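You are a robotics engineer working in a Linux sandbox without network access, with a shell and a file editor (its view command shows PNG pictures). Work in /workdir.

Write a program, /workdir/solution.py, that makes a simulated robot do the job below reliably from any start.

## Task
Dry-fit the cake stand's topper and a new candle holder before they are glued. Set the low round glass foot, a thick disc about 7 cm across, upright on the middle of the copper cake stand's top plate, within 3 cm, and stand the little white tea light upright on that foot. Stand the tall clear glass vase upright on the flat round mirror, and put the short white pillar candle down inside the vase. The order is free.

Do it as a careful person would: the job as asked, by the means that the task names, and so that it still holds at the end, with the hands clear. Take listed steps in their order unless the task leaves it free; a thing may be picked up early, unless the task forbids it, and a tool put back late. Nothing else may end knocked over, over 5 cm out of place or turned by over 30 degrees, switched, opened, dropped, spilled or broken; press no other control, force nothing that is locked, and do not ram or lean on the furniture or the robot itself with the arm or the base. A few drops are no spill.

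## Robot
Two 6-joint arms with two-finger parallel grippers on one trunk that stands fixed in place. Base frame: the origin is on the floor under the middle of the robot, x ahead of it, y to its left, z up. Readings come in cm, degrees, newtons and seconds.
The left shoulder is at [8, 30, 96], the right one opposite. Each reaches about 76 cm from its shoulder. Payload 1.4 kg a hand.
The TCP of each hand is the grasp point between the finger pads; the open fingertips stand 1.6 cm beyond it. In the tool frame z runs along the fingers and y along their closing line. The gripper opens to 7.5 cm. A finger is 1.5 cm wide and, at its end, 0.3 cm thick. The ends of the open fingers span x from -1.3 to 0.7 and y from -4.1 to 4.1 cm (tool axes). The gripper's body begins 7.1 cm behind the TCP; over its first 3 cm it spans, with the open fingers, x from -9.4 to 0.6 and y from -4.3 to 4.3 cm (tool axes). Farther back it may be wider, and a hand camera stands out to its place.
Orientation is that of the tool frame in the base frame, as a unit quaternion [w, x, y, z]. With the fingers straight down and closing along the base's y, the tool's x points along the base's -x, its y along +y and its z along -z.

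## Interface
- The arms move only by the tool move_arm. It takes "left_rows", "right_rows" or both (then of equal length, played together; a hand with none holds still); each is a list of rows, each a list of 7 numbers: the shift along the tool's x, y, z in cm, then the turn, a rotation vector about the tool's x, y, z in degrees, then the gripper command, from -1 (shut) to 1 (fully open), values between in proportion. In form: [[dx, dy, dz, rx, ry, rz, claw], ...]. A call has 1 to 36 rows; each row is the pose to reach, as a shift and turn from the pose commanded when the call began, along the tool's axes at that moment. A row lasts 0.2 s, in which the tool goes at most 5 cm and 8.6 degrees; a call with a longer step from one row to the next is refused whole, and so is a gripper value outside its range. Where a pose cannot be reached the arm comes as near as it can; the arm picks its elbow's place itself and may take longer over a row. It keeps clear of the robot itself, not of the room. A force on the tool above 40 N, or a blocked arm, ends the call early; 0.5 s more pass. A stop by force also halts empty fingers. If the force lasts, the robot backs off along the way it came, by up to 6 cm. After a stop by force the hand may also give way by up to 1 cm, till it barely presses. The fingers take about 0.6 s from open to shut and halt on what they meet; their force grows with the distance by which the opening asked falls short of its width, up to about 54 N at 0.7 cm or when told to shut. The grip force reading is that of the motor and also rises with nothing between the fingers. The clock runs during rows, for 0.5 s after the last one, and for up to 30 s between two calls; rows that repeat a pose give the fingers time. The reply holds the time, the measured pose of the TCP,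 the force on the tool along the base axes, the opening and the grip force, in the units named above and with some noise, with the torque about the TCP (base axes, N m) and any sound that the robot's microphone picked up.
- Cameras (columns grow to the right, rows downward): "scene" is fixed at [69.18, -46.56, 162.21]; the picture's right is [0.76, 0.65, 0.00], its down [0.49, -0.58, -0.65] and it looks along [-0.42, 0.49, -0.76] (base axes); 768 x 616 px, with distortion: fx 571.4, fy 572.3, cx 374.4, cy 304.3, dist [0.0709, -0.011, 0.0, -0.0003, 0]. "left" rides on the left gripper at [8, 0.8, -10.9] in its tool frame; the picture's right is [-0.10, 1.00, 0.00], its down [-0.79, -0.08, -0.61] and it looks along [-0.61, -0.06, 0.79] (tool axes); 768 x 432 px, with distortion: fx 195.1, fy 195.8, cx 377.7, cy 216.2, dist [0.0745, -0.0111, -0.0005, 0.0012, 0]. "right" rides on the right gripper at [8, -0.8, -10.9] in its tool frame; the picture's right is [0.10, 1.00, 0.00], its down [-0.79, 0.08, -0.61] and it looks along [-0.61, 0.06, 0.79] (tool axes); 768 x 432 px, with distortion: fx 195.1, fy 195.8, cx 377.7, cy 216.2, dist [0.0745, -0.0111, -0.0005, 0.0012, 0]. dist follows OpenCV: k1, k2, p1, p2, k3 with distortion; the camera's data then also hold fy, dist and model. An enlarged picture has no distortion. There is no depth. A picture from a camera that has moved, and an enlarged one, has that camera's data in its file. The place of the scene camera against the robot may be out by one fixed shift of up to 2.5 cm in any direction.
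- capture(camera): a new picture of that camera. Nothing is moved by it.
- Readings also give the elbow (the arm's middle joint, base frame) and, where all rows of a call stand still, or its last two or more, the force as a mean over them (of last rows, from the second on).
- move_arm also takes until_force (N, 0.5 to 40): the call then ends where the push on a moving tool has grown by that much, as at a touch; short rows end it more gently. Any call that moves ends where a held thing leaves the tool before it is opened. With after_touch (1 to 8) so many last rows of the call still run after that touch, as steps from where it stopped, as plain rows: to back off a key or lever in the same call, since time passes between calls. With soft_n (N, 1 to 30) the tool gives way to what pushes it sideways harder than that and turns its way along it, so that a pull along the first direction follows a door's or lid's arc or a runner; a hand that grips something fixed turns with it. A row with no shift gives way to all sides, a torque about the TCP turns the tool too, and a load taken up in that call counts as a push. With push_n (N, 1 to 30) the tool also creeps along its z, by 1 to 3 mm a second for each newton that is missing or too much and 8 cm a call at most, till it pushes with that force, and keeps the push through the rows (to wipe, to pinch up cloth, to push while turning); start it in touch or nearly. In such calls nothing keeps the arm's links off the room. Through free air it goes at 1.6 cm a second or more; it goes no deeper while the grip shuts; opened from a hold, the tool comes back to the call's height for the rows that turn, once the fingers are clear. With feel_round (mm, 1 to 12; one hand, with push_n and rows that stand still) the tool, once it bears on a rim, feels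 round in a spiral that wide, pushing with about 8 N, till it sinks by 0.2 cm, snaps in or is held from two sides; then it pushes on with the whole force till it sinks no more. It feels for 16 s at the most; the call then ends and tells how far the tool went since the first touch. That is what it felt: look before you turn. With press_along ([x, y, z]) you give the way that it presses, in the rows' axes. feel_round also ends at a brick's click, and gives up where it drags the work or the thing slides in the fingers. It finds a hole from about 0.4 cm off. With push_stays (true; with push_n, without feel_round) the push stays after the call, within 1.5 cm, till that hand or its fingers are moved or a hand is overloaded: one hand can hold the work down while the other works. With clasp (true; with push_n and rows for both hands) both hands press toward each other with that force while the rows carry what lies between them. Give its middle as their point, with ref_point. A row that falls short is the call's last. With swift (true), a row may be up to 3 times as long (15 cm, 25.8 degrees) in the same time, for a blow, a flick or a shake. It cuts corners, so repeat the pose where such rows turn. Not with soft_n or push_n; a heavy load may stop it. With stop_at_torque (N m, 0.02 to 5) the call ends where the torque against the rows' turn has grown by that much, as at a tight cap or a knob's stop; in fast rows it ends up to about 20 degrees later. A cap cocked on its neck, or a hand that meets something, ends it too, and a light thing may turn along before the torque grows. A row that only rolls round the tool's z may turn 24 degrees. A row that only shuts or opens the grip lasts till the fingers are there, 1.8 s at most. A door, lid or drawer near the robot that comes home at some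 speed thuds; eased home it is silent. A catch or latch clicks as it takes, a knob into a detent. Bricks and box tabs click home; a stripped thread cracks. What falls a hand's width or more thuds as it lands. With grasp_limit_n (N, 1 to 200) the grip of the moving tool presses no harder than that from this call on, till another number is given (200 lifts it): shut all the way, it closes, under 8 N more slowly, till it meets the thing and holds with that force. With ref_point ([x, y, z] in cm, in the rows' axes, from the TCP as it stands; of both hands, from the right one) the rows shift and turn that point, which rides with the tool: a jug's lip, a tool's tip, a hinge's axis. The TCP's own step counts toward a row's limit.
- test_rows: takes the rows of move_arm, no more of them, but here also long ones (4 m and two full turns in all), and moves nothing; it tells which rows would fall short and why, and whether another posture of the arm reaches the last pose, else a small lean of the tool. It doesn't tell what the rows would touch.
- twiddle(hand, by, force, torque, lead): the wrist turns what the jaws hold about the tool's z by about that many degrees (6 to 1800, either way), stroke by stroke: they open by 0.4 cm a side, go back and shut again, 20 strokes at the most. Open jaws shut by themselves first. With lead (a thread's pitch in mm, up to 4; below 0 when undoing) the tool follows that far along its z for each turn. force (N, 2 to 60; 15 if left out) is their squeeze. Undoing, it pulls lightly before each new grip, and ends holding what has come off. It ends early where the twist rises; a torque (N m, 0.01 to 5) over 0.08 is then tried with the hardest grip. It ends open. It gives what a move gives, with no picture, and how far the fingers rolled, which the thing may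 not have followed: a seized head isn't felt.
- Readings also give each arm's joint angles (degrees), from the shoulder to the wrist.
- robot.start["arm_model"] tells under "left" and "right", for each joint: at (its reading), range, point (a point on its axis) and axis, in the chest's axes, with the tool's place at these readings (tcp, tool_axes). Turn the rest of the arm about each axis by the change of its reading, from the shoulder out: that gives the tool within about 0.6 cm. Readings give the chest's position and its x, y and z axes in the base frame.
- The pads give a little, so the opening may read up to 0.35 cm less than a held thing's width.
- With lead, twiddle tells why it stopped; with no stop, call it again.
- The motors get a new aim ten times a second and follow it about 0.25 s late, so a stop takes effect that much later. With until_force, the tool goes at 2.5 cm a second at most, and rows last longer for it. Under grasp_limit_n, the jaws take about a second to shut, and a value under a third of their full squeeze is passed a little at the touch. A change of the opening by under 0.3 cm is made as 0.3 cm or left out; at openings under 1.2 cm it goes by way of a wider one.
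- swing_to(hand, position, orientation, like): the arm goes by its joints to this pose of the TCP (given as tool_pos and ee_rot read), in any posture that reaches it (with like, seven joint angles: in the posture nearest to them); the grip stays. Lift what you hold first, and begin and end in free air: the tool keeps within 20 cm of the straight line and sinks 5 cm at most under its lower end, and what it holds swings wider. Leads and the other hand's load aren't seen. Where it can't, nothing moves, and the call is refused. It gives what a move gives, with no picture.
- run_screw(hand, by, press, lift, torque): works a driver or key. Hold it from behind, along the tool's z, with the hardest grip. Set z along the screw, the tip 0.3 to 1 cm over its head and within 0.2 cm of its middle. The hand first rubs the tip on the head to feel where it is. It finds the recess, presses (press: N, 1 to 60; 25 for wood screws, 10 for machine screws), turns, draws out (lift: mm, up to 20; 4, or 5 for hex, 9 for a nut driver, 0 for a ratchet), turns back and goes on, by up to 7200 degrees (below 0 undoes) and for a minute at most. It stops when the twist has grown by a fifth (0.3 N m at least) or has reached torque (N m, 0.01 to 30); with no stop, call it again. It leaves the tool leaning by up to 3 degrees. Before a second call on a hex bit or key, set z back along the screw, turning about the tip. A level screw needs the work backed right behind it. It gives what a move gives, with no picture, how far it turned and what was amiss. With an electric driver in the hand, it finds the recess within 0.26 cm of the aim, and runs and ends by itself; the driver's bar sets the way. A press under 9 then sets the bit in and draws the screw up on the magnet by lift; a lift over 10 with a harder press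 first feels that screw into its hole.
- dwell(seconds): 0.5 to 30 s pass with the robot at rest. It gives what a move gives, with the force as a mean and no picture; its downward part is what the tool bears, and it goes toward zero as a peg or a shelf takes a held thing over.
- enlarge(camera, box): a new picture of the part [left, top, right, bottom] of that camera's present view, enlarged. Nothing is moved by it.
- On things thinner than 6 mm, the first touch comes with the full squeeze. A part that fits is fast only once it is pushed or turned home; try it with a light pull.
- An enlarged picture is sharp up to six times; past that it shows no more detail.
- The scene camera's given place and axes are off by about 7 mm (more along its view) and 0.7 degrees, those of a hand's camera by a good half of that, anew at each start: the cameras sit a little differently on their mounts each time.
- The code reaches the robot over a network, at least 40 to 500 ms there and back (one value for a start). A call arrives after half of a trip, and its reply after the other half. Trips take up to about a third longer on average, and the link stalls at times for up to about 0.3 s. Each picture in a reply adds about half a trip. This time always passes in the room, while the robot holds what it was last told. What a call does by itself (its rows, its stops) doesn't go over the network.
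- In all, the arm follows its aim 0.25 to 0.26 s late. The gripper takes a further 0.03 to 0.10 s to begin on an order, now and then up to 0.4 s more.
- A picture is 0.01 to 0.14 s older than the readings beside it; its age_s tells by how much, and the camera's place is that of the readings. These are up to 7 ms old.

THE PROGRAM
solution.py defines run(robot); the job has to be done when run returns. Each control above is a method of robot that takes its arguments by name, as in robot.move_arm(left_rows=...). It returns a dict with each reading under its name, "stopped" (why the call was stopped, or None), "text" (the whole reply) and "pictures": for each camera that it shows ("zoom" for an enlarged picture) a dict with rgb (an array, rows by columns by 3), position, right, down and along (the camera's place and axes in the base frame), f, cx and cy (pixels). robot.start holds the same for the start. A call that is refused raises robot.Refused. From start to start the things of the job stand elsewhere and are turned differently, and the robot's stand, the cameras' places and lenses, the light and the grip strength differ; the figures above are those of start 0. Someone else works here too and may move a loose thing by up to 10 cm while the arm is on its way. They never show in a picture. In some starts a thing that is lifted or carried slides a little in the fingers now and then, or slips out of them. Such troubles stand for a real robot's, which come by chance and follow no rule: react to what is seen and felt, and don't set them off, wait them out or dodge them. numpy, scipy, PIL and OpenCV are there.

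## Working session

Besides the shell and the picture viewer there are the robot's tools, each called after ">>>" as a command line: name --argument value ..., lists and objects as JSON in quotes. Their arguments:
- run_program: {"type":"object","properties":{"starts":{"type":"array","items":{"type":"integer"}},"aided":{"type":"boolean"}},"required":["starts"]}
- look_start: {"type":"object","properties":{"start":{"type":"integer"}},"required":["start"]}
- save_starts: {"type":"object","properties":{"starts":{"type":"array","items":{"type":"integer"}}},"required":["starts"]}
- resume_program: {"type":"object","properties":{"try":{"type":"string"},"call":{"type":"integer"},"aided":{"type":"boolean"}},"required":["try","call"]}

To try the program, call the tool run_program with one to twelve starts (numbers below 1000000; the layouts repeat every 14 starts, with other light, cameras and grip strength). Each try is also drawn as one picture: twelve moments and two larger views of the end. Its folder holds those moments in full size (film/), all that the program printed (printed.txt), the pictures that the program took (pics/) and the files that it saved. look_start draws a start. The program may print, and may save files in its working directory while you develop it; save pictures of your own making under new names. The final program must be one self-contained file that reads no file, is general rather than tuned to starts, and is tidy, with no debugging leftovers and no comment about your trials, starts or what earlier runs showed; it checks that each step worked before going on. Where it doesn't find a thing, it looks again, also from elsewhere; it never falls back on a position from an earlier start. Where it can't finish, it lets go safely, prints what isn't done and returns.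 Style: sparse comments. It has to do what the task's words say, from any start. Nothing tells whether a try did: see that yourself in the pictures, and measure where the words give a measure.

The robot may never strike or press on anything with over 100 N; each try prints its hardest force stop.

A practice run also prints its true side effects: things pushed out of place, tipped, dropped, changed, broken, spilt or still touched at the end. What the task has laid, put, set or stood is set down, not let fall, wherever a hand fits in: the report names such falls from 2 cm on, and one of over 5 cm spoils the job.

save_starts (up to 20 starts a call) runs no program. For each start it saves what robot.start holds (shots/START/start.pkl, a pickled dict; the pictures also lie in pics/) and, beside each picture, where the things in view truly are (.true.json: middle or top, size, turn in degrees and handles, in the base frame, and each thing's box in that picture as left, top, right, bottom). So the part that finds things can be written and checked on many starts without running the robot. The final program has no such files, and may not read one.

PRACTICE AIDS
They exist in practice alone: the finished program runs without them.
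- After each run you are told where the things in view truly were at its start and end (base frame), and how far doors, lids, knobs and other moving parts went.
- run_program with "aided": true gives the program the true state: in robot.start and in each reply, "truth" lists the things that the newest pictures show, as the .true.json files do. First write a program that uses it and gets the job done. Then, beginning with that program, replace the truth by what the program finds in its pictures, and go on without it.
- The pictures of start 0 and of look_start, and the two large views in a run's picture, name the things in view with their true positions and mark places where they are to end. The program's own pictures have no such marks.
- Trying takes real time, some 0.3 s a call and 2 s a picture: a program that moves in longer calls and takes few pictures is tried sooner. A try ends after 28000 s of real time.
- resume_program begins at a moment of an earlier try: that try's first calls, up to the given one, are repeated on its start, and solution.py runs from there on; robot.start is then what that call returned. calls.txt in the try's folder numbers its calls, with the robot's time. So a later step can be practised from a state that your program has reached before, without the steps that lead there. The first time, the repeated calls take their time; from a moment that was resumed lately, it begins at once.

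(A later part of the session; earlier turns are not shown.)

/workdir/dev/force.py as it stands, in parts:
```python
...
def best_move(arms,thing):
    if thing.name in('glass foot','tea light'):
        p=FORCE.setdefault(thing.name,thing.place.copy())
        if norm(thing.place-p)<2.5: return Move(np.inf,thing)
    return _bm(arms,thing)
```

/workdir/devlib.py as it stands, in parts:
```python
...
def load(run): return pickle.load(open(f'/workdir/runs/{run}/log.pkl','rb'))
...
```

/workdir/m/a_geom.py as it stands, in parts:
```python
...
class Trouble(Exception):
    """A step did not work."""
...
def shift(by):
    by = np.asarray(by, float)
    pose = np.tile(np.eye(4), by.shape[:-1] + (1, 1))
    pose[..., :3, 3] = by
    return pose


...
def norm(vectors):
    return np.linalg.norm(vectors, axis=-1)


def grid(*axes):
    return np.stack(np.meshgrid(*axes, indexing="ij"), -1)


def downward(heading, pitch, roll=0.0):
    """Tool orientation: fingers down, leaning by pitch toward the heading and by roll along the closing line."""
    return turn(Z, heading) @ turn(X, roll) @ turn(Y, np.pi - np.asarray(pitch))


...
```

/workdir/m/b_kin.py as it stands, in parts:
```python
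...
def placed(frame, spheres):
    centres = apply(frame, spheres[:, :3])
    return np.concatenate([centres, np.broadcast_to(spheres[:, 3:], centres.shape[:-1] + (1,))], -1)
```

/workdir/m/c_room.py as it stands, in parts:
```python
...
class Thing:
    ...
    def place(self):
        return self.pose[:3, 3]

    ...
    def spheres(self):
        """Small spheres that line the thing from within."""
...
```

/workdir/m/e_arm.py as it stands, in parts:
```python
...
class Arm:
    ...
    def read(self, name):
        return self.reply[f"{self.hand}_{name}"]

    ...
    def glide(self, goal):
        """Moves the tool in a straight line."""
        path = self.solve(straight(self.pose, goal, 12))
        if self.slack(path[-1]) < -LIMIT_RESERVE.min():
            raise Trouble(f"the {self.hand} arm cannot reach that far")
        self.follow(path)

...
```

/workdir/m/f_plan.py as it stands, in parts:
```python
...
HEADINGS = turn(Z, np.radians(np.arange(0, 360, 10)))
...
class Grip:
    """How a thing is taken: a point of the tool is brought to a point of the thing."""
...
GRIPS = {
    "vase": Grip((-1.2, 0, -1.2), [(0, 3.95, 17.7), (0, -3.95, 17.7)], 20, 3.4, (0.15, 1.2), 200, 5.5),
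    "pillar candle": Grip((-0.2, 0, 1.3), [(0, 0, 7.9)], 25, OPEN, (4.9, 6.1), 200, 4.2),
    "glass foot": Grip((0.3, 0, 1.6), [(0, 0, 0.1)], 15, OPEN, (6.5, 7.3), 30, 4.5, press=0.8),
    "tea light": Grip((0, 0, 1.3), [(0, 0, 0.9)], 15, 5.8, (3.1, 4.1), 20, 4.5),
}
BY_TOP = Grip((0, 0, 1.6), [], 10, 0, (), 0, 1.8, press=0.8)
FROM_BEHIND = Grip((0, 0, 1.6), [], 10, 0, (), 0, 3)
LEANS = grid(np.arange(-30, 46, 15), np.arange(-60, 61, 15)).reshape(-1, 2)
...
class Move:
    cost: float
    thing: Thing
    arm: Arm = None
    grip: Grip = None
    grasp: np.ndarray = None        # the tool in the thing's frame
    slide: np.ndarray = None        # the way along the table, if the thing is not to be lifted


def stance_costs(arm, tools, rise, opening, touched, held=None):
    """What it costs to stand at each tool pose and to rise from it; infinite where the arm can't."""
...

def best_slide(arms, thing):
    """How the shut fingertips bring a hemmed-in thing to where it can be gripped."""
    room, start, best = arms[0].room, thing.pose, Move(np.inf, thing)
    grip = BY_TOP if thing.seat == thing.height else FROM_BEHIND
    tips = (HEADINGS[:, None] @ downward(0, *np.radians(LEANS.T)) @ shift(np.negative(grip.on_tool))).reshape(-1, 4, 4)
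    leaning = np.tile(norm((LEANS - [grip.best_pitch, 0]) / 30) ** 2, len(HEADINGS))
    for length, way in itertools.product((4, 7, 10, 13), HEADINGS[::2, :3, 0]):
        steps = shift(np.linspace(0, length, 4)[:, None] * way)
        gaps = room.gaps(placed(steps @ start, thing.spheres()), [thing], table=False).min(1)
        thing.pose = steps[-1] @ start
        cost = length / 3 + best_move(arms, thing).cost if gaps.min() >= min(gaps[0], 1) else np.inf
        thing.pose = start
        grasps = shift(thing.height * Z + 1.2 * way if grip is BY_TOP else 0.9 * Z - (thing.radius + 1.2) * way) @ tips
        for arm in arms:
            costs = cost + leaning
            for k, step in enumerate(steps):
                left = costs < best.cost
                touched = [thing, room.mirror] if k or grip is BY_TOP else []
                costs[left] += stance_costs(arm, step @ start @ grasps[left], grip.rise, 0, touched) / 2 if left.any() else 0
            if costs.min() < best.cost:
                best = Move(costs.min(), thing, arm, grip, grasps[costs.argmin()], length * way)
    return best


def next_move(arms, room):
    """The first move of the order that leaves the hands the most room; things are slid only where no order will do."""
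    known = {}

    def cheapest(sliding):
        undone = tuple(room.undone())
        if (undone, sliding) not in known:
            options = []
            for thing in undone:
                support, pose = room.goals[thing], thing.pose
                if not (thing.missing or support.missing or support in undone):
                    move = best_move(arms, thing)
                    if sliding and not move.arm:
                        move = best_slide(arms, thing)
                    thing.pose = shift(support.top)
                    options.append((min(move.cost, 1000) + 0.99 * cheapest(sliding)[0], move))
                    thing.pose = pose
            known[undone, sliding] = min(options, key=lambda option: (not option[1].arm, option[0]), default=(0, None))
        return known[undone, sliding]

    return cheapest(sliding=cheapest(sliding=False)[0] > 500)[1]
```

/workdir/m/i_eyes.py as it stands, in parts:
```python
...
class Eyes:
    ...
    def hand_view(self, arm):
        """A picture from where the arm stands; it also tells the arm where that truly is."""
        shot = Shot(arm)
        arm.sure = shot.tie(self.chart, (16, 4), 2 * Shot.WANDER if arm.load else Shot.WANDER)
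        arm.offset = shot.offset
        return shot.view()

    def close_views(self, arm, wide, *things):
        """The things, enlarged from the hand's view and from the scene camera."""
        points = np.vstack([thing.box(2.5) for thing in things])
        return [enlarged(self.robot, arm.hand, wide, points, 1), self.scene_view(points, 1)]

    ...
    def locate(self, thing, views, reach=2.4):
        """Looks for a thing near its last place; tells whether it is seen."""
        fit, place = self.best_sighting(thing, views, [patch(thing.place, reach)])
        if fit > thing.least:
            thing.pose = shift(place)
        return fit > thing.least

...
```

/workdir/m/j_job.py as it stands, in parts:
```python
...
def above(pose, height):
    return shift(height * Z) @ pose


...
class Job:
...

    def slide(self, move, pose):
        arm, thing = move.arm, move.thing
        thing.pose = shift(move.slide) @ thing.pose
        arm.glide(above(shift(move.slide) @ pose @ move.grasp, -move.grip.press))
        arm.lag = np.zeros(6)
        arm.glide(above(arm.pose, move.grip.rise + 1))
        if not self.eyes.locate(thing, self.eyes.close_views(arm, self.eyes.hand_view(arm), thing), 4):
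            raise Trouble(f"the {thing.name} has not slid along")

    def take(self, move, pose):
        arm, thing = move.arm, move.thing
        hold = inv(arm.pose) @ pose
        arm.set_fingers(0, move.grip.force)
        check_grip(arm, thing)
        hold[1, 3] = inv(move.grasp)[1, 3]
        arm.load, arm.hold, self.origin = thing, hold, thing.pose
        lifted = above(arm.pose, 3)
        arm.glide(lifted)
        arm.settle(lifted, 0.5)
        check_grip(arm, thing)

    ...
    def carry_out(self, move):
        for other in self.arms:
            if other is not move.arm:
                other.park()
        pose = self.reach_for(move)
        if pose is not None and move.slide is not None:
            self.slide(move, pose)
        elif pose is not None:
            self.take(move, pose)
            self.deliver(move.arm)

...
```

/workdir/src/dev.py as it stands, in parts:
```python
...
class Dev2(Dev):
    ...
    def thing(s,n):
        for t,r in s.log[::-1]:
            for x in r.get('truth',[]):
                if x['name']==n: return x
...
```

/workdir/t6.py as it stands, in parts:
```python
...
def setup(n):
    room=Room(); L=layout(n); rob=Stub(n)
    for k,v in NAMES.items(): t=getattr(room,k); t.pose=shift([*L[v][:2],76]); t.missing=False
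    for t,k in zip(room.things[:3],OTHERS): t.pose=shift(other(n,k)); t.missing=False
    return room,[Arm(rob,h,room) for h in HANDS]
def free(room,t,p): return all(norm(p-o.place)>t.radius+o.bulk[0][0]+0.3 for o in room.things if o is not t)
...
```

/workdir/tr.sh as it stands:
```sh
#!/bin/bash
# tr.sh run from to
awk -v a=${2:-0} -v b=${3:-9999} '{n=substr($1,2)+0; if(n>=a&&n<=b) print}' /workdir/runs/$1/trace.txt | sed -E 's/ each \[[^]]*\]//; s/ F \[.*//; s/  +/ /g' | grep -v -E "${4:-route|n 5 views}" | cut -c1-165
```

>>> run_program --starts '[9,8]' --aided true

```text
start 9: the program ran to its end; ended at 344 s after 257 calls; force stops 0; side effects: none; picture: runs/025_start9/film.png
truly, at the start (base frame, cm): glass foot middle [53.5, 11.9, 77.2], turned -52.0 degrees; cake stand's top plate top [35.4, 17.0, 97.6], turned -54.0 degrees; tea light middle [32.3, -3.9, 77.8], turned -157.0 degrees; glass foot's top top [53.5, 11.9, 78.5], turned -52.0 degrees; glass vase middle [52.5, -30.5, 85.0], turned -160.0 degrees; round mirror top [38.9, -10.6, 76.3], turned -45.0 degrees; short pillar candle middle [50.6, 2.0, 80.7], turned 41.0 degrees; loaded glue stick middle [43.2, 32.2, 77.6], slid to 0.0 (shut 0.0, open 9.6); glue gun switch middle [46.7, 33.8, 79.0], slid to 0.6 (shut 0.0, open 0.6); cake stand middle [35.4, 16.8, 87.5], turned -54.0 degrees; glue gun middle [51.6, 35.7, 77.3], turned -9.0 degrees; glue gun trigger middle [49.7, 35.2, 77.3], turned to -0.0 degrees (shut 0.0, open 17.0); wire stand middle [55.8, 32.2, 77.4], turned to -0.0 degrees (shut 0.0, open 75.0); tall candle holder middle [61.5, 33.4, 87.8], turned -5.0 degrees; short candle holder middle [60.9, 24.4, 85.8], turned -25.0 degrees; round mirror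 middle [38.9, -10.6, 76.1], turned -45.0 degrees
truly, at the end (base frame, cm): glass foot middle [35.8, 17.2, 98.9], turned -1.0 degrees; cake stand's top plate top [35.4, 17.0, 97.6], turned -54.0 degrees; tea light middle [35.8, 17.0, 101.9], turned -168.0 degrees; glass foot's top top [35.8, 17.2, 100.1], turned -1.0 degrees; glass vase middle [38.6, -10.5, 85.3], turned -123.0 degrees; round mirror top [38.9, -10.6, 76.3], turned -45.0 degrees; short pillar candle middle [38.6, -10.6, 81.9], turned 59.0 degrees; cake stand middle [35.4, 16.8, 87.5], turned -54.0 degrees; loaded glue stick middle [43.2, 32.2, 77.6], slid to 0.0 (shut 0.0, open 9.6); glue gun middle [51.6, 35.7, 77.3], turned -9.0 degrees; glue gun trigger middle [49.7, 35.2, 77.3], turned to -0.0 degrees (shut 0.0, open 17.0)
truly, parts that move: loaded glue stick slides from 0 (shut) to 96 (open) mm: 0 at the start, 0 to 0 on the way, 0 at the end; glue gun switch slides from 0 (shut) to 6 (open) mm: 6 at the start, 6 to 6 on the way, 6 at the end; glue gun trigger turns from 0 (shut) to 17 (open) degrees: -0 at the start, -0 to -0 on the way, -0 at the end; wire stand turns from 0 (shut) to 75 (open) degrees: -0 at the start, -0 to -0 on the way, -0 at the end

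start 8: the program ran to its end; ended at 1091 s after 712 calls; force stops 0; side effects: none; picture: runs/025_start8/film.png
truly, at the start (base frame, cm): glass foot middle [59.9, 12.1, 77.2], turned 42.0 degrees; cake stand's top plate top [41.9, 16.8, 97.6], turned -45.0 degrees; tea light middle [32.4, -6.6, 77.8], turned 97.0 degrees; glass foot's top top [59.9, 12.1, 78.5], turned 42.0 degrees; glass vase middle [62.6, -26.2, 85.0], turned -97.0 degrees; round mirror top [46.0, -10.6, 76.3], turned -45.0 degrees; short pillar candle middle [62.2, -1.4, 80.7], turned -45.0 degrees; cake stand middle [41.9, 16.6, 87.5], turned -45.0 degrees; loaded glue stick middle [50.2, 32.2, 77.6], slid to 0.0 (shut 0.0, open 9.6); round mirror middle [46.0, -10.6, 76.1], turned -45.0 degrees; glue gun middle [58.7, 35.7, 77.3], turned -9.0 degrees; glue gun trigger middle [56.8, 35.2, 77.3], turned to -0.0 degrees (shut 0.0, open 17.0); bead trim middle [45.4, 3.5, 77.2]; wire stand middle [62.9, 32.2, 77.4], turned to -0.0 degrees (shut 0.0, open 75.0); short candle holder middle [68.0, 24.4, 85.8], turned -25.0 degrees; tall candle holder middle [68.6, 33.4, 87.8], turned -5.0 degrees
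truly, at the end (base frame, cm): glass foot middle [60.2, 12.4, 77.2], turned 42.0 degrees; cake stand's top plate top [41.9, 16.8, 97.6], turned -45.0 degrees; tea light middle [32.4, -6.6, 77.8], turned 97.0 degrees; glass foot's top top [60.2, 12.4, 78.5], turned 42.0 degrees; glass vase middle [62.6, -26.2, 85.0], turned -97.0 degrees; round mirror top [46.0, -10.6, 76.3], turned -45.0 degrees; short pillar candle middle [62.2, -1.4, 80.7], turned -45.0 degrees; cake stand middle [41.9, 16.6, 87.5], turned -45.0 degrees; loaded glue stick middle [50.2, 32.2, 77.6], slid to 0.0 (shut 0.0, open 9.6)
truly, parts that move: loaded glue stick slides from 0 (shut) to 96 (open) mm: 0 at the start, 0 to 0 on the way, 0 at the end; glue gun trigger turns from 0 (shut) to 17 (open) degrees: -0 at the start, -0 to -0 on the way, -0 at the end; wire stand turns from 0 (shut) to 75 (open) degrees: -0 at the start, -0 to -0 on the way, -0 at the end; glue gun switch slides from 0 (shut) to 6 (open) mm: 6 at the start, 6 to 6 on the way, 6 at the end
the glass foot has not slid along
the glass foot has not slid along
the glass foot has not slid along
the glass foot has not slid along
the glass foot has not slid along
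the glass foot has not slid along
the glass foot has not slid along
the glass foot has not slid along
not done: the vase is not seen on the mirror
not done: the pillar candle is not seen on the vase
not done: the glass foot is not seen on the cake stand
not done: the tea light is not seen on the glass foot
```

```bash
cd /workdir && ./tr.sh 025_start9 81 215 'n 5 views|n 15|tie' | grep -B0 -A22 SLIDE | head -70; echo ------; ./tr.sh 025_start8 80 9999 'n 5 views|n 15|tie|views 9|views 1' | grep -A16 SLIDE | head -60; grep SLIDE runs/025_start8/trace.txt
```

```text
[149] MOVE glass foot right cost 5.9 pitch 26 head 20 SLIDE [ 2. -3.46 0. ] lean 41
[150] fingers (0,) 0.0 43.7 moved [-0.01 0.1 0.06] 
[150] route right gaps 3.0 1.5 1.5
[151] settle err [0.14 0.1 0.34] rot 0.4
[155] sight glass foot n 16 views 2 fit 0.47 [54.4 12.27 76. ] true [53.5 11.9 75.98] 0
[155] aim glass foot True [-0.04 -0.03 -0. ]
[156] glide err [ 0.1 0.02 -0.1 ] z 81.0
[156] settle err [ 0.1 0.02 -0.1 ] rot 0.3
[157] glide err [0.4 0.41 1.32] z 78.8
[158] glide err [0.11 1.27 1.28] z 78.8
[159] glide err [-0.1 -0.11 -0.8 ] z 82.9
[163] sight glass foot n 19 views 2 fit 0.45 [55.93 10.45 76. ] true [55. 10.1 75.98] 0
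[163] route right gaps 2.5 2.5 11.2
[165] fingers (0,) 0.0 44.4 moved [-0.05 -0.05 -0.12] 
[165] route left gaps 11.2 1.6 1.6
[166] settle err [-0.05 -0.04 0.14] rot 0.4
[170] sight glass foot n 16 views 2 fit 0.44 [56. 10.4 76. ] true [55. 10.1 75.98] 0
[170] aim glass foot True [ 0. 0.06 -0. ]
[171] glide err [ 0.24 -0.01 0.4 ] z 81.3
[174] settle err [ 0. -0.02 -0.21] rot 0.2
[175] glide err [ 0.06 -0.01 0.84] z 79.2
[176] glide err [0.12 0.11 0.13] z 79.2
[177] glide err [-0.17 0.09 -0.53] z 82.1
--
[207] MOVE tea light left cost 12.8 pitch -13 head -110 SLIDE [-2. 3.46 0. ] lean 33
[208] fingers (0,) 0.0 44.5 moved [ 0.02 0.01 -0.03] 
[208] route left gaps 1.9 1.4 1.4
[209] settle err [-0.11 -0.01 -0.09] rot 0.4
[213] sight tea light n 16 views 2 fit 0.35 [33.27 -3.51 76. ] true [32.3 -3.9 76. ] 0
[213] aim tea light True [ 0.01 -0.01 -0. ]
[214] glide err [ 0.02 -0.09 0.2 ] z 80.4
[214] settle err [ 0.02 -0.09 0.2 ] rot 0.5
[215] glide err [-0. 0.08 0.09] z 78.2
[215] settle err [-0. 0.08 0.09] rot 0.1
------
[80] MOVE glass foot right cost 13.6 pitch 45 head 50 SLIDE [ -6.5 -11.26 0. ] lean 45
[80] route left gaps 11.2 11.2 11.2
[82] fingers (0,) 0.0 42.4 moved [-0.19 0.02 -0.05] 
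[82] route right gaps 11.2 1.5 1.5
[83] settle err [-0.02 -0.25 0.22] rot 0.4
[87] sight glass foot n 16 views 2 fit 0.49 [59.57 12.63 76. ] true [59.9 12.1 75.98] 0
[94] aim glass foot True [-0.02 -0. -0. ]
[95] glide err [ 0.23 -0.02 0.44] z 80.9
[98] settle err [-0.12 -0.14 -0.3 ] rot 0.8
[99] glide err [0.13 0.18 1.26] z 78.8
[100] glide err [-0.24 -0.12 -0.17] z 78.8
[101] glide err [-0.12 -0.11 -0.69] z 81.4
[105] sight glass foot n 19 views 2 fit 0.13 [49.57 2.68 76. ] true [60. 12.2 75.98] 0
[105] TROUBLE the glass foot has not slid along | None None ('glass foot', [60.0, 12.2, 77.2], 0)
[106] fingers (2.0,) 2.0 0.0 moved [-0.05 -0. 0.07] 
[107] glide err [-0.13 -0.15 -0.58] z 84.9
[107] route right gaps 4.6 3.0 11.2
--
[169] MOVE glass foot right cost 13.9 pitch 45 head 50 SLIDE [ -6.5 -11.26 0. ] lean 45
[170] fingers (0,) 0.0 41.7 moved [-0.16 0.06 -0.1 ] 
[170] route right gaps 11.2 1.5 1.5
[171] settle err [ 0.11 -0.11 -0.26] rot 0.4
[175] sight glass foot n 16 views 2 fit 0.49 [59.66 12.71 76. ] true [60. 12.2 75.98] 0
[182] aim glass foot True [-0.03 -0.02 -0. ]
[183] glide err [ 0.05 -0.09 0.11] z 80.9
[183] settle err [ 0.05 -0.09 0.11] rot 0.3
[184] glide err [0.5 0.31 1.18] z 78.8
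[185] glide err [-0.09 -0.06 -0.44] z 78.8
[186] glide err [-0.2 -0.1 -0.54] z 81.1
[190] sight glass foot n 19 views 2 fit 0.12 [49.58 2.7 76. ] true [60. 12.2 75.98] 0
[190] TROUBLE the glass foot has not slid along | None None ('glass foot', [60.0, 12.2, 77.2], 0)
[191] fingers (2.0,) 2.0 0.0 moved [0.02 0.03 0.04] 
[192] glide err [-0.19 -0.15 -0.55] z 84.8
[192] route right gaps 4.5 4.5 11.2
[194] fingers (7.5,) 7.5 0.1 moved [-0.04 -0.06 0.04] 
--
[254] MOVE glass foot right cost 15.7 pitch 45 head 50 SLIDE [ -6.5 -11.26 0. ] lean 45
[255] fingers (0,) 0.0 37.5 moved [-0.13 0.04 -0.04] 
[255] route right gaps 11.2 1.5 1.5
[256] settle err [ 0.09 -0.09 0.12] rot 0.2
[260] sight glass foot n 16 views 2 fit 0.49 [59.71 12.73 76. ] true [60. 12.2 75.98] 0
[267] aim glass foot True [-0.01 -0.02 -0. ]
[268] glide err [-0.06 -0.16 -0.26] z 80.9
[271] settle err [0.03 0.07 0.55] rot 0.3
[272] glide err [0.26 0.26 1.28] z 78.8
[273] glide err [0.33 0.2 0.03] z 78.8
[274] glide err [-0.19 -0.19 -0.5 ] z 81.6
[278] sight glass foot n 19 views 2 fit 0.11 [50.09 2.63 76. ] true [60. 12.2 75.98] 0
[278] TROUBLE the glass foot has not slid along | None None ('glass foot', [60.0, 12.2, 77.2], 0)
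[279] fingers (2.0,) 2.0 0.0 moved [-0. 0.04 0.07] 
[280] glide err [-0.14 -0.16 -0.54] z 85.3
[280] route right gaps 5.0 5.0 11.2
[282] fingers (7.5,) 7.45 0.0 moved [-0.05 -0.05 0.04] 
--
[342] MOVE glass foot right cost 16.5 pitch 45 head 50 SLIDE [ -6.5 -11.26 0. ] lean 45
[343] fingers (0,) 0.0 40.2 moved [-0.16 0.04 -0.02] 
[343] route right gaps 11.2 1.5 1.5
[344] settle err [ 0.01 -0.1 0.07] rot 0.4
[348] sight glass foot n 16 views 2 fit 0.50 [59.72 12.75 76. ] true [60. 12.2 75.98] 0
[355] aim glass foot True [-0.03 -0.02 0. ]
[80] MOVE glass foot right cost 13.6 pitch 45 head 50 SLIDE [ -6.5  -11.26   0.  ] lean 45
[169] MOVE glass foot right cost 13.9 pitch 45 head 50 SLIDE [ -6.5  -11.26   0.  ] lean 45
[254] MOVE glass foot right cost 15.7 pitch 45 head 50 SLIDE [ -6.5  -11.26   0.  ] lean 45
[342] MOVE glass foot right cost 16.5 pitch 45 head 50 SLIDE [ -6.5  -11.26   0.  ] lean 45
[429] MOVE glass foot right cost 15.4 pitch 45 head 50 SLIDE [ -6.5  -11.26   0.  ] lean 45
[516] MOVE glass foot right cost 15.8 pitch 45 head 50 SLIDE [ -6.5  -11.26   0.  ] lean 45
[601] MOVE glass foot right cost 20.0 pitch 45 head 50 SLIDE [ -6.5  -11.26   0.  ] lean 45
[686] MOVE glass foot right cost 20.0 pitch 45 head 50 SLIDE [ -6.5  -11.26   0.  ] lean 45
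```

```bash
cd /workdir && cat > /tmp/a.py <<'E'
from devlib import *
for run,calls in (('025_start9',[156,157,158,159,174,175,176,177,215,216,217]),('025_start8',[98,99,100,101,183,184,185,271,272,273])):
    log,_=load(run)
    for i in calls:
        n,k,r=log[i]; h='left' if 'left_rows' in k else 'right'
        print(run[4:],i,h,len(k[h+'_rows']),r[h+'_tool_pos'],r[h+'_wrist_force'],[x['centre'] for x in r.get('truth',[]) if x['name'] in ('glass foot',) or i>200 and run[-1]=='9' and x['name']=='tea light'])
E
PYTHONPATH=. python3 /tmp/a.py; ./tr.sh 025_start9 164 225 'n 5 views|n 15|tie|glide|settle|route|aim|fingers'
```

```text
start9 156 right 6 [53.7, 10.27, 80.36] [-6.9, -4.9, 1.8] [[53.5, 11.9, 77.2]]
start9 157 right 7 [54.01, 10.68, 79.65] [3.9, 1.2, 3.0] [[53.7, 12.2, 77.2]]
start9 158 right 11 [55.73, 8.13, 79.61] [-1.4, 1.0, 2.0] [[55.0, 10.1, 77.2]]
start9 159 right 10 [55.63, 8.02, 81.62] [-0.2, -0.1, -2.3] [[55.0, 10.1, 77.2]]
start9 174 left 5 [53.94, 9.67, 80.59] [-0.2, 0.2, -0.6] [[55.0, 10.1, 77.2]]
start9 175 left 7 [53.99, 9.68, 79.52] [-5.8, 3.4, 3.0] [[55.0, 10.1, 77.2]]
start9 176 left 9 [52.07, 6.4, 78.83] [-5.6, 4.4, 0.5] [[54.9, 9.8, 77.2]]
start9 177 left 8 [51.91, 6.48, 81.11] [-0.1, 1.7, -2.6] [[54.9, 9.8, 77.2]]
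start9 215 left 7 [33.48, -5.66, 78.03] [-0.4, -0.6, 1.5] [[35.6, 17.3, 98.9], [32.3, -3.9, 77.8]]
start9 216 left 9 [31.39, -2.13, 77.62] [1.7, -3.6, -2.1] [[35.6, 17.3, 98.9], [31.6, -0.2, 77.8]]
start9 217 left 9 [31.33, -1.98, 81.24] [-0.1, 1.6, -3.1] [[35.6, 17.3, 98.9], [31.5, 0.2, 77.8]]
start8 98 right 6 [58.38, 10.05, 80.63] [8.5, 5.1, -2.1] [[59.9, 12.1, 77.2]]
start8 99 right 8 [58.64, 10.37, 80.07] [-2.6, -1.6, 3.6] [[60.0, 12.2, 77.2]]
start8 100 right 18 [51.73, -1.02, 78.65] [4.4, 3.9, -1.6] [[60.0, 12.2, 77.2]]
start8 101 right 8 [51.6, -1.13, 80.77] [0.2, 0.1, -2.9] [[60.0, 12.2, 77.2]]
start8 183 right 5 [58.65, 10.18, 81.08] [1.5, 0.8, 0.1] [[60.0, 12.2, 77.2]]
start8 184 right 7 [59.11, 10.58, 80.03] [-9.4, -7.1, 3.0] [[60.0, 12.2, 77.2]]
start8 185 right 19 [51.98, -0.85, 78.42] [7.1, 5.7, -4.3] [[60.0, 12.2, 77.2]]
start8 271 right 6 [58.68, 10.36, 81.49] [-3.6, -2.1, -1.2] [[60.0, 12.2, 77.2]]
start8 272 right 9 [58.92, 10.55, 80.1] [0.9, 0.4, 2.1] [[60.0, 12.2, 77.2]]
start8 273 right 18 [52.46, -0.61, 78.85] [4.0, 3.7, -2.0] [[60.0, 12.2, 77.2]]
[170] sight glass foot n 16 views 2 fit 0.44 [56. 10.4 76. ] true [55. 10.1 75.98] 0
[181] sight glass foot n 19 views 2 fit 0.36 [55.89 10.12 76. ] true [54.9 9.8 75.98] 0
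[181] MOVE glass foot left cost 2.3 pitch 25 head -70 
[187] sight glass foot n 16 views 2 fit 0.44 [55.87 10.17 76. ] true [54.9 9.8 75.98] 0
[198] hold glass foot [-0.04 -0.04 -0.1 ] [0.23 0.45] at [ 36.37 17.08 101.88] tilt 1.0 true [ 35.6 16.6 101.88] 0 w 7.09
[198] sight cake stand n 16 views 2 fit 0.21 [36.22 17.63 76. ] true [35.4 17. 76. ] None
[203] LETGO glass foot off [0.2 0.3 0.08] tilt 0
[207] sight glass foot n 16 views 2 fit 0.41 [36.55 17.6 97.6 ] true [35.6 17.3 97.68] 0
[207] MOVE tea light left cost 12.8 pitch -13 head -110 SLIDE [-2. 3.46 0. ] lean 33
[213] sight tea light n 16 views 2 fit 0.35 [33.27 -3.51 76. ] true [32.3 -3.9 76. ] 0
[221] sight tea light n 19 views 2 fit 0.40 [32.51 0.55 76. ] true [31.5 0.2 76. ] 0
[221] MOVE tea light left cost 5.1 pitch 30 head -20 
```

```bash
cd /workdir && cat dev/raw.py; cat > dev/s3.py <<'E'
def run(robot):
    import pickle
    np.set_printoptions(suppress=True,precision=2)
    r=robot.start; h='right'
    def R(): return Rotation.from_quat(np.roll(r[h+'_ee_rot'],-1)).as_matrix()
    def mv(d,n):
        nonlocal r
        loc=R().T@np.array(d,float)
        r=robot.move_arm(right_rows=[[*(loc*(k+1)/n),0,0,0,-1] for k in range(n)]+[[*loc,0,0,0,-1]]*2)
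        print(d,r[h+'_tool_pos'],r[h+'_wrist_force'],r['stopped'],[(x['centre'],x.get('tilt')) for x in r.get('truth',[]) if x['name']=='glass foot'])
    w=np.array([-.5,-.866,0])
    for k in range(5):
        mv([0,0,-0.7],3); mv((w*(1.5 if k==0 else 1)).tolist(),4)
    for k in range(3): mv((w*2).tolist(),5)
E
(cat m/a_geom.py dev/s3.py) > solution.py
```

```text
import numpy as np
from scipy.spatial.transform import Rotation
np.set_printoptions(linewidth=200, suppress=True, precision=2)
class Raw:
    def __init__(s,robot,hand,g): s.robot=robot; s.h=hand; s.r=robot.start; s.g=g; s.p0=np.array(s.r[hand+'_tool_pos'])
    @property
    def R(s): return Rotation.from_quat(np.roll(s.r[s.h+'_ee_rot'],-1)).as_matrix()
    def go(s,d=(0,0,0),g=None,n=None,name='glass foot',**k):
        """d: forward, along the closing line, up"""
        if g is not None: s.g=g
        y=s.R[:,1]; f=np.cross(y,[0,0,1]); w=s.R.T@(d[0]*f+d[1]*y+d[2]*np.array([0,0,1.])); n=n or max(2,int(np.linalg.norm(w))+1)
        s.r=s.robot.move_arm(**{s.h+'_rows':[[*(w*(i+1)/n),0,0,0,s.g] for i in range(n)]},**k); r=s.r
        print(d,'g',s.g,np.array(r[s.h+'_tool_pos'])-s.p0,'w',r[s.h+'_grip_width'],r[s.h+'_grip_force'],'F',r[s.h+'_wrist_force'],[(x['centre'],x['tilt']) for x in r.get('truth',[]) if x['name']==name],r['stopped'] or '')
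    def zoom(s,box=(230,150,530,350)): s.robot.enlarge(camera=s.h,box=list(box))
```

>>> resume_program --try "025_start8" --call 99 --aided true

```text
start 8: the program ran to its end; ended at 161 s after 13 calls; force stops 0; side effects: none; picture: runs/026_start8/film.png
truly, at the start (base frame, cm): glass foot middle [59.9, 12.1, 77.2], turned 42.0 degrees; cake stand's top plate top [41.9, 16.8, 97.6], turned -45.0 degrees; tea light middle [32.4, -6.6, 77.8], turned 97.0 degrees; glass foot's top top [59.9, 12.1, 78.5], turned 42.0 degrees; glass vase middle [62.6, -26.2, 85.0], turned -97.0 degrees; round mirror top [46.0, -10.6, 76.3], turned -45.0 degrees; short pillar candle middle [62.2, -1.4, 80.7], turned -45.0 degrees; cake stand middle [41.9, 16.6, 87.5], turned -45.0 degrees; loaded glue stick middle [50.2, 32.2, 77.6], slid to 0.0 (shut 0.0, open 9.6); round mirror middle [46.0, -10.6, 76.1], turned -45.0 degrees; glue gun middle [58.7, 35.7, 77.3], turned -9.0 degrees; glue gun trigger middle [56.8, 35.2, 77.3], turned to -0.0 degrees (shut 0.0, open 17.0); bead trim middle [45.4, 3.5, 77.2]; wire stand middle [62.9, 32.2, 77.4], turned to -0.0 degrees (shut 0.0, open 75.0); short candle holder middle [68.0, 24.4, 85.8], turned -25.0 degrees; tall candle holder middle [68.6, 33.4, 87.8], turned -5.0 degrees
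truly, at the end (base frame, cm): glass foot middle [60.0, 12.2, 77.2], turned 42.0 degrees; cake stand's top plate top [41.9, 16.8, 97.6], turned -45.0 degrees; tea light middle [32.4, -6.6, 77.8], turned 97.0 degrees; glass foot's top top [60.0, 12.2, 78.5], turned 42.0 degrees; glass vase middle [62.6, -26.2, 85.0], turned -97.0 degrees; round mirror top [46.0, -10.6, 76.3], turned -45.0 degrees; short pillar candle middle [62.2, -1.4, 80.7], turned -45.0 degrees; bead trim middle [45.4, 3.5, 77.2]; round mirror middle [46.0, -10.6, 76.1], turned -45.0 degrees; gem middle [70.2, -2.4, 76.7], turned -123.0 degrees; gem middle [73.6, 0.9, 76.7], turned -122.0 degrees; cake stand middle [41.9, 16.6, 87.5], turned -45.0 degrees; gem middle [73.7, -5.4, 76.7], turned -81.0 degrees; gem tray middle [75.3, -3.9, 76.6], turned -45.0 degrees; gem middle [77.3, -2.1, 76.7], turned -80.0 degrees; gem middle [77.0, -8.8, 76.7], turned -38.0 degrees
truly, parts that move: loaded glue stick slides from 0 (shut) to 96 (open) mm: 0 at the start, 0 to 0 on the way, 0 at the end; glue gun trigger turns from 0 (shut) to 17 (open) degrees: -0 at the start, -0 to -0 on the way, -0 at the end; wire stand turns from 0 (shut) to 75 (open) degrees: -0 at the start, -0 to -0 on the way, -0 at the end
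[0, 0, -0.7] [59.16, 10.66, 80.04] [0.7, 0.8, 2.8] None [([60.0, 12.2, 77.2], 0)]
[-0.75, -1.299, 0.0] [58.76, 10.0, 80.02] [6.8, 4.7, 2.3] None [([60.0, 12.2, 77.2], 0)]
[0, 0, -0.7] [58.8, 10.02, 79.98] [4.7, 3.5, 2.1] None [([60.0, 12.2, 77.2], 0)]
[-0.5, -0.866, 0.0] [58.06, 8.92, 78.97] [3.5, 3.8, 0.4] None [([60.0, 12.2, 77.2], 0)]
[0, 0, -0.7] [57.97, 8.88, 78.83] [-0.7, -0.1, 2.8] None [([60.0, 12.2, 77.2], 0)]
[-0.5, -0.866, 0.0] [57.14, 8.03, 77.6] [4.2, 3.3, 1.0] None [([60.0, 12.2, 77.2], 0)]
[0, 0, -0.7] [57.13, 8.02, 77.57] [3.7, 3.1, 1.5] None [([60.0, 12.2, 77.2], 0)]
[-0.5, -0.866, 0.0] [56.97, 7.77, 77.54] [6.5, 6.0, -1.5] None [([60.0, 12.2, 77.2], 0)]
[0, 0, -0.7] [56.97, 7.76, 77.5] [4.5, 3.8, 2.5] None [([60.0, 12.2, 77.2], 0)]
[-0.5, -0.866, 0.0] [56.68, 7.29, 77.45] [5.3, 5.8, 1.2] None [([60.0, 12.2, 77.2], 0)]
[-1.0, -1.732, 0.0] [55.63, 5.48, 77.44] [5.5, 5.4, -0.9] None [([60.0, 12.2, 77.2], 0)]
[-1.0, -1.732, 0.0] [54.5, 3.54, 77.42] [2.8, 3.7, -0.5] None [([60.0, 12.2, 77.2], 0)]
[-1.0, -1.732, 0.0] [53.41, 1.77, 77.41] [3.1, 4.1, -1.3] None [([60.0, 12.2, 77.2], 0)]
```

```bash
cd /workdir && cat > t11.py <<'E'
from t6 import *
def slide(arms, thing, opening, rise, leans, point, ends):
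    room, start, best = arms[0].room, thing.pose, np.inf
    tips = (HEADINGS[:, None] @ downward(0, *np.radians(leans.T)) @ shift([0,0,-1.6])).reshape(-1, 4, 4)
    for (length, k), cost in ends.items():
        way=HEADINGS[k,:3,0]; steps = shift(np.linspace(0, length, 4)[:, None] * way)
        grasps = shift(point(way)) @ tips
        for arm in arms:
            costs = cost + np.zeros(len(tips))
            for k, step in enumerate(steps):
                left = costs < best
                costs[left] += stance_costs(arm, step @ start @ grasps[left], rise, opening, [thing,room.mirror]) / 2 if left.any() else 0
            best=min(best,costs.min())
    return best
B=grid(np.arange(-30,51,10),[-8,0,8]).reshape(-1,2); tot=[]
for n in map(int,sys.argv[1:]):
    room,arms=setup(n); t=room.foot; p0=t.place.copy()
    room.vase.pose=shift(room.mirror.top); room.candle.pose=shift(room.vase.top); out=[]
    for a in np.arange(0,360,20):
        p=p0+7*np.array([np.cos(np.radians(a)),np.sin(np.radians(a)),0]); t.pose=start=shift(p)
        if not free(room,t,p): continue
        if best_move(arms,t).cost<np.inf: tot.append([1]*4); continue
        ends={}
        for L in (4,7,10,13):
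            for k in range(0,36,2):
                steps = shift(np.linspace(0, L, 4)[:, None] * HEADINGS[k,:3,0])
                gaps = room.gaps(placed(steps @ start, t.spheres()), [t], table=False).min(1)
                t.pose=steps[-1]@start
                c=L/3+best_move(arms,t).cost if gaps.min()>=min(gaps[0],1) else np.inf
                if c<np.inf: ends[L,k]=c
        t.pose=start
        r=np.array([slide(arms,t,5.2,1.6,B,lambda w:1.75*Z,ends),slide(arms,t,0,1.6,LEANS,lambda w:1.5*Z-3.3*w,ends),slide(arms,t,0,1.6,LEANS,lambda w:.9*Z-4.8*w,ends)])<np.inf
        tot.append([*r,r[:2].any()]); out.append(f'{a}:'+''.join('BHS'[i] if x else '-' for i,x in enumerate(r)))
    print(n,*out,flush=True)
print(np.mean(tot,0))
E
python3 t11.py 1 5 7 8 0 > o1 2>&1 & python3 t11.py 13 3 6 9 12 > o2 2>&1; wait; cat o1 o2
```

```text
1 100:BHS 120:--- 140:--- 160:--- 180:--- 200:BHS
5 0:--- 20:--- 40:B-- 60:BHS 80:BHS 100:-HS 120:--- 140:--- 160:--- 180:--- 200:BH- 320:BHS 340:-H-
7 0:--- 20:--- 40:--- 60:B-- 80:BH- 100:--- 120:--- 140:--- 160:--- 180:--- 200:BHS 340:BHS
8 0:--- 40:--- 80:BHS 100:BHS 120:--- 140:--- 160:--- 180:--- 200:--- 320:BH- 340:---
0 120:--S 140:--- 160:--- 180:-H-
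[0.64 0.65 0.6  0.67]
13 0:--- 20:--- 40:B-- 60:BH- 80:BHS 100:-HS 120:--- 140:--- 160:--- 180:--- 200:BHS 220:BHS 320:BHS 340:BH-
3 80:BHS 100:--- 120:--- 140:--- 160:--- 180:---
6 60:BHS 80:BHS 100:--- 120:--- 140:--- 160:BHS 200:BHS
9 120:BHS 140:--- 160:-HS 180:BHS 200:BHS
12 80:BHS 100:--- 120:--- 140:--- 160:BHS
[0.77 0.78 0.76 0.79]
```

```bash
cd /workdir && python3 - <<'E'
def sub(f,a,b):
    s=open(f).read(); assert s.count(a)==1,(f,a,s.count(a)); open(f,'w').write(s.replace(a,b))
f='m/f_plan.py'
s=open(f).read()
a,b=s.index('BY_TOP = Grip'),s.index('LEANS =')
s=s[:a]+'PUSH = Grip((0, 0, 1.6), [(0, 0, 0.9)], 10, 0, (), 0, 2)\n'+s[b:]
a,b=s.index('def best_slide'),s.index('def next_move')
s=s[:a]+'''def best_push(arms, thing):
    """How the shut fingertips push a hemmed-in thing to where it can be gripped."""
    room, start, best = arms[0].room, thing.pose, Move(np.inf, thing)
    tips = HEADINGS[:, None] @ downward(0, *np.radians(LEANS.T)) @ shift(np.negative(PUSH.on_tool))
    leaning = np.tile(norm((LEANS - [PUSH.best_pitch, 0]) / 30) ** 2, len(HEADINGS))
    for length, way in itertools.product((3, 6, 9, 12), HEADINGS[::2, :3, 0]):
        steps = shift(np.linspace(0, length, 4)[:, None] * way)
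        gaps = room.gaps(placed(steps @ start, thing.spheres()), [thing], table=False).min(1)
        thing.pose = steps[-1] @ start
        cost = length / 2 + best_move(arms, thing).cost if gaps.min() >= min(gaps[0], 1) else np.inf
        thing.pose = start
        grasps = shift(PUSH.on_thing[0] - (thing.radius + 1) * way) @ tips.reshape(-1, 4, 4)
        for arm in arms:
            costs = cost + leaning + thing.mishaps * arm.random.uniform(0, 1.5, len(leaning))
            for step, touched in zip(steps, ([], [thing], [thing], [thing])):
                left = costs < best.cost
                if left.any():
                    costs[left] += stance_costs(arm, step @ start @ grasps[left], PUSH.rise, 0, touched) / 2
            if costs.min() < best.cost:
                best = Move(costs.min(), thing, arm, PUSH, grasps[costs.argmin()], (length + 0.5) * way)
    return best


'''+s[b:]
s=s.replace('best_slide','best_push').replace('sliding','pushing').replace('things are slid only','things are pushed only')
s=s.replace('slide: np.ndarray = None        # the way along the table, if the thing is not to be lifted','push: np.ndarray = None         # the way along the table, if the thing is not to be lifted')
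open(f,'w').write(s)
f='m/j_job.py'
s=open(f).read()
a,b=s.index('    def slide(self'),s.index('    def take(self')
s=s[:a]+'''    def push(self, move, pose):
        arm, thing, before = move.arm, move.thing, move.thing.place
        thing.pose = shift(move.push) @ thing.pose
        arm.glide(shift(move.push) @ pose @ move.grasp)
        arm.glide(above(shift(-0.6 * move.push / norm(move.push)) @ arm.pose, move.grip.rise + 1))
        views = self.eyes.close_views(arm, self.eyes.hand_view(arm), thing)
        if not self.eyes.locate(thing, views, 4) or norm(thing.place - before) < 1:
            raise Trouble(f"the {thing.name} has not gone along with the fingers")

'''+s[b:]
s=s.replace('move.slide is not None:\n            self.slide(','move.grip is PUSH:\n            self.push(')
open(f,'w').write(s)
s=open('dev/trace.py').read().replace('r.slide','r.push'); open('dev/trace.py','w').write(s)
E
cat > t9.py <<'E'
from t6 import *
import f_plan
GRIPS['glass foot'].rise=float(sys.argv[1]); tot=[]
for n in (1,3,5,6,7,8,12,13):
    room,arms=setup(n); t=room.foot; p0=t.place.copy()
    room.vase.pose=shift(room.mirror.top); room.candle.pose=shift(room.vase.top)
    out=[]
    for a in np.arange(0,360,20):
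        p=p0+7*np.array([np.cos(np.radians(a)),np.sin(np.radians(a)),0]); t.pose=shift(p)
        if not free(room,t,p): continue
        if best_move(arms,t).cost<np.inf: tot.append([1,1]); continue
        m=best_push(arms,t); tot.append([0,m.arm is not None])
        out.append(f'{a}:'+(f'{m.cost:.0f}{m.arm.hand[0]}{norm(m.push):.0f}/{np.degrees(np.arccos(-m.grasp[2,2])):.0f}' if m.arm else 'X'))
    print(n,*out,flush=True)
print(np.mean(tot,0))
E
python3 t9.py 4.5 > o1 2>&1 & python3 t9.py 3 > o2 2>&1; wait; cat o1 o2
```

```text
1 100:30l13/0 120:X 140:X 160:X 180:X 200:31r4/30
3 80:29l10/0 100:X 120:X 140:X 160:X 180:X
5 0:X 20:X 40:X 60:32l4/21 80:31l4/41 100:X 120:X 140:X 160:X 180:X 200:X 320:30r10/47 340:X
6 60:18r4/41 80:X 100:X 120:X 140:X 160:40r4/61 200:16r10/21
7 0:X 20:X 40:X 60:X 80:X 100:X 120:X 140:X 160:X 180:X 200:28l4/21 340:X
8 0:X 40:X 80:34l7/41 100:29l4/45 120:39l6/60 140:X 160:X 180:X 200:X 320:X 340:X
12 80:25l10/0 100:X 120:X 140:X 160:X
13 0:X 20:X 40:X 60:33l4/21 80:32l4/41 100:38l4/60 120:X 140:X 160:X 180:X 200:X 220:24r4/21 320:31r10/47 340:X
[0.48 0.61]
1 100:30l13/0 120:X 140:X 160:X 180:X
3 80:29l10/0 100:X 120:X 140:X 160:X 180:X
5 0:X 20:X 40:X 60:32l4/21 100:X 120:X 140:X 160:X 180:X 200:X 320:30r10/47 340:X
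6 60:17r4/41 80:37l6/0 100:X 120:X 140:X 160:40r4/61 200:16r10/21
7 0:X 20:X 40:X 60:X 80:X 100:X 120:X 140:X 160:X 180:X 200:27l4/21 340:X
8 0:X 40:X 80:34l7/41 100:29l4/45 120:38l6/60 140:X 160:X 180:X 200:X 320:X 340:X
12 80:25l10/0 100:X 120:X 140:X 160:X
13 0:X 20:X 40:X 60:33l4/21 80:32l4/41 100:37l4/60 120:X 140:X 160:X 180:X 200:X 220:23r4/21 320:31r10/47 340:X
[0.49 0.62]
```

```bash
cd /workdir && cat > t11.py <<'E'
from t6 import *
def slide(arms, thing, opening, rise, leans, offs, ends,z=1.75):
    room, start, best = arms[0].room, thing.pose, np.inf
    grasps = np.concatenate([(HEADINGS[:, None] @ shift([o,0,z])@downward(0, *np.radians(leans.T)) @ shift([0,0,-1.6])).reshape(-1, 4, 4) for o in offs])
    for arm in arms:
        c0=stance_costs(arm,start@grasps,rise,opening,[thing,room.mirror]); G=grasps[c0<np.inf]
        if not len(G): continue
        for (length, k), cost in ends.items():
            way=HEADINGS[k,:3,0]; steps = shift(np.linspace(0, length, 4)[1:, None] * way)
            if sum(stance_costs(arm, step @ start @ G, rise, opening, [thing,room.mirror]) for step in steps).min()<np.inf: return 0
    return best
B=grid(np.arange(-30,51,10),[-8,0,8]).reshape(-1,2); B2=grid(np.arange(-30,51,10),[-16,-8,0,8,16]).reshape(-1,2); tot=[]
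for n in map(int,sys.argv[1:]):
    room,arms=setup(n); t=room.foot; p0=t.place.copy()
    room.vase.pose=shift(room.mirror.top); room.candle.pose=shift(room.vase.top); out=[]
    for a in np.arange(0,360,20):
        p=p0+7*np.array([np.cos(np.radians(a)),np.sin(np.radians(a)),0]); t.pose=start=shift(p)
        if not free(room,t,p): continue
        if best_move(arms,t).cost<np.inf: tot.append([1]*4); continue
        ends={}
        for L in (4,7,10,13):
            for k in range(0,36,2):
                steps = shift(np.linspace(0, L, 4)[:, None] * HEADINGS[k,:3,0])
                gaps = room.gaps(placed(steps @ start, t.spheres()), [t], table=False).min(1)
                t.pose=steps[-1]@start
                c=L/3+best_move(arms,t).cost if gaps.min()>=min(gaps[0],1) else np.inf
                if c<np.inf: ends[L,k]=c
        t.pose=start
        r=np.array([slide(arms,t,5.2,1.6,B,[0],ends),slide(arms,t,5.2,1.6,B,[-1,0,1],ends),slide(arms,t,5.2,1.6,B2,[-1,0,1],ends),slide(arms,t,7.5,2,B,[-2,0,2],ends,.1)])<np.inf
        tot.append(r); out.append(f'{a}:'+''.join('BORE'[i] if x else '-' for i,x in enumerate(r)))
    print(n,*out,flush=True)
print(np.mean(tot,0))
E
python3 t11.py 1 5 7 8 > o1 2>&1 & python3 t11.py 13 3 6 12 > o2 2>&1; wait; cat o1 o2
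```

```text
1 100:BOR- 120:---- 140:---- 160:---- 180:-ORE 200:BORE
5 0:--R- 20:-OR- 40:BOR- 60:BORE 80:BORE 100:---- 120:---- 140:---- 160:---- 180:---- 200:BORE 320:BORE 340:-OR-
7 0:--R- 20:---- 40:---- 60:BOR- 80:BOR- 100:---- 120:---- 140:---- 160:---- 180:---- 200:BORE 340:BOR-
8 0:--R- 40:--R- 80:BOR- 100:BORE 120:---- 140:---- 160:---- 180:---- 200:-OR- 320:BOR- 340:----
[0.6  0.66 0.71 0.51]
13 0:--R- 20:-OR- 40:BOR- 60:BORE 80:BORE 100:---- 120:---- 140:---- 160:---- 180:-ORE 200:BORE 220:BORE 320:BORE 340:BOR-
3 80:BORE 100:---- 120:---- 140:---- 160:---- 180:-ORE
6 60:BORE 80:BORE 100:---- 120:---- 140:---E 160:BORE 200:BORE
12 80:BORE 100:-OR- 120:---- 140:---E 160:BORE
[0.75 0.81 0.82 0.78]
```

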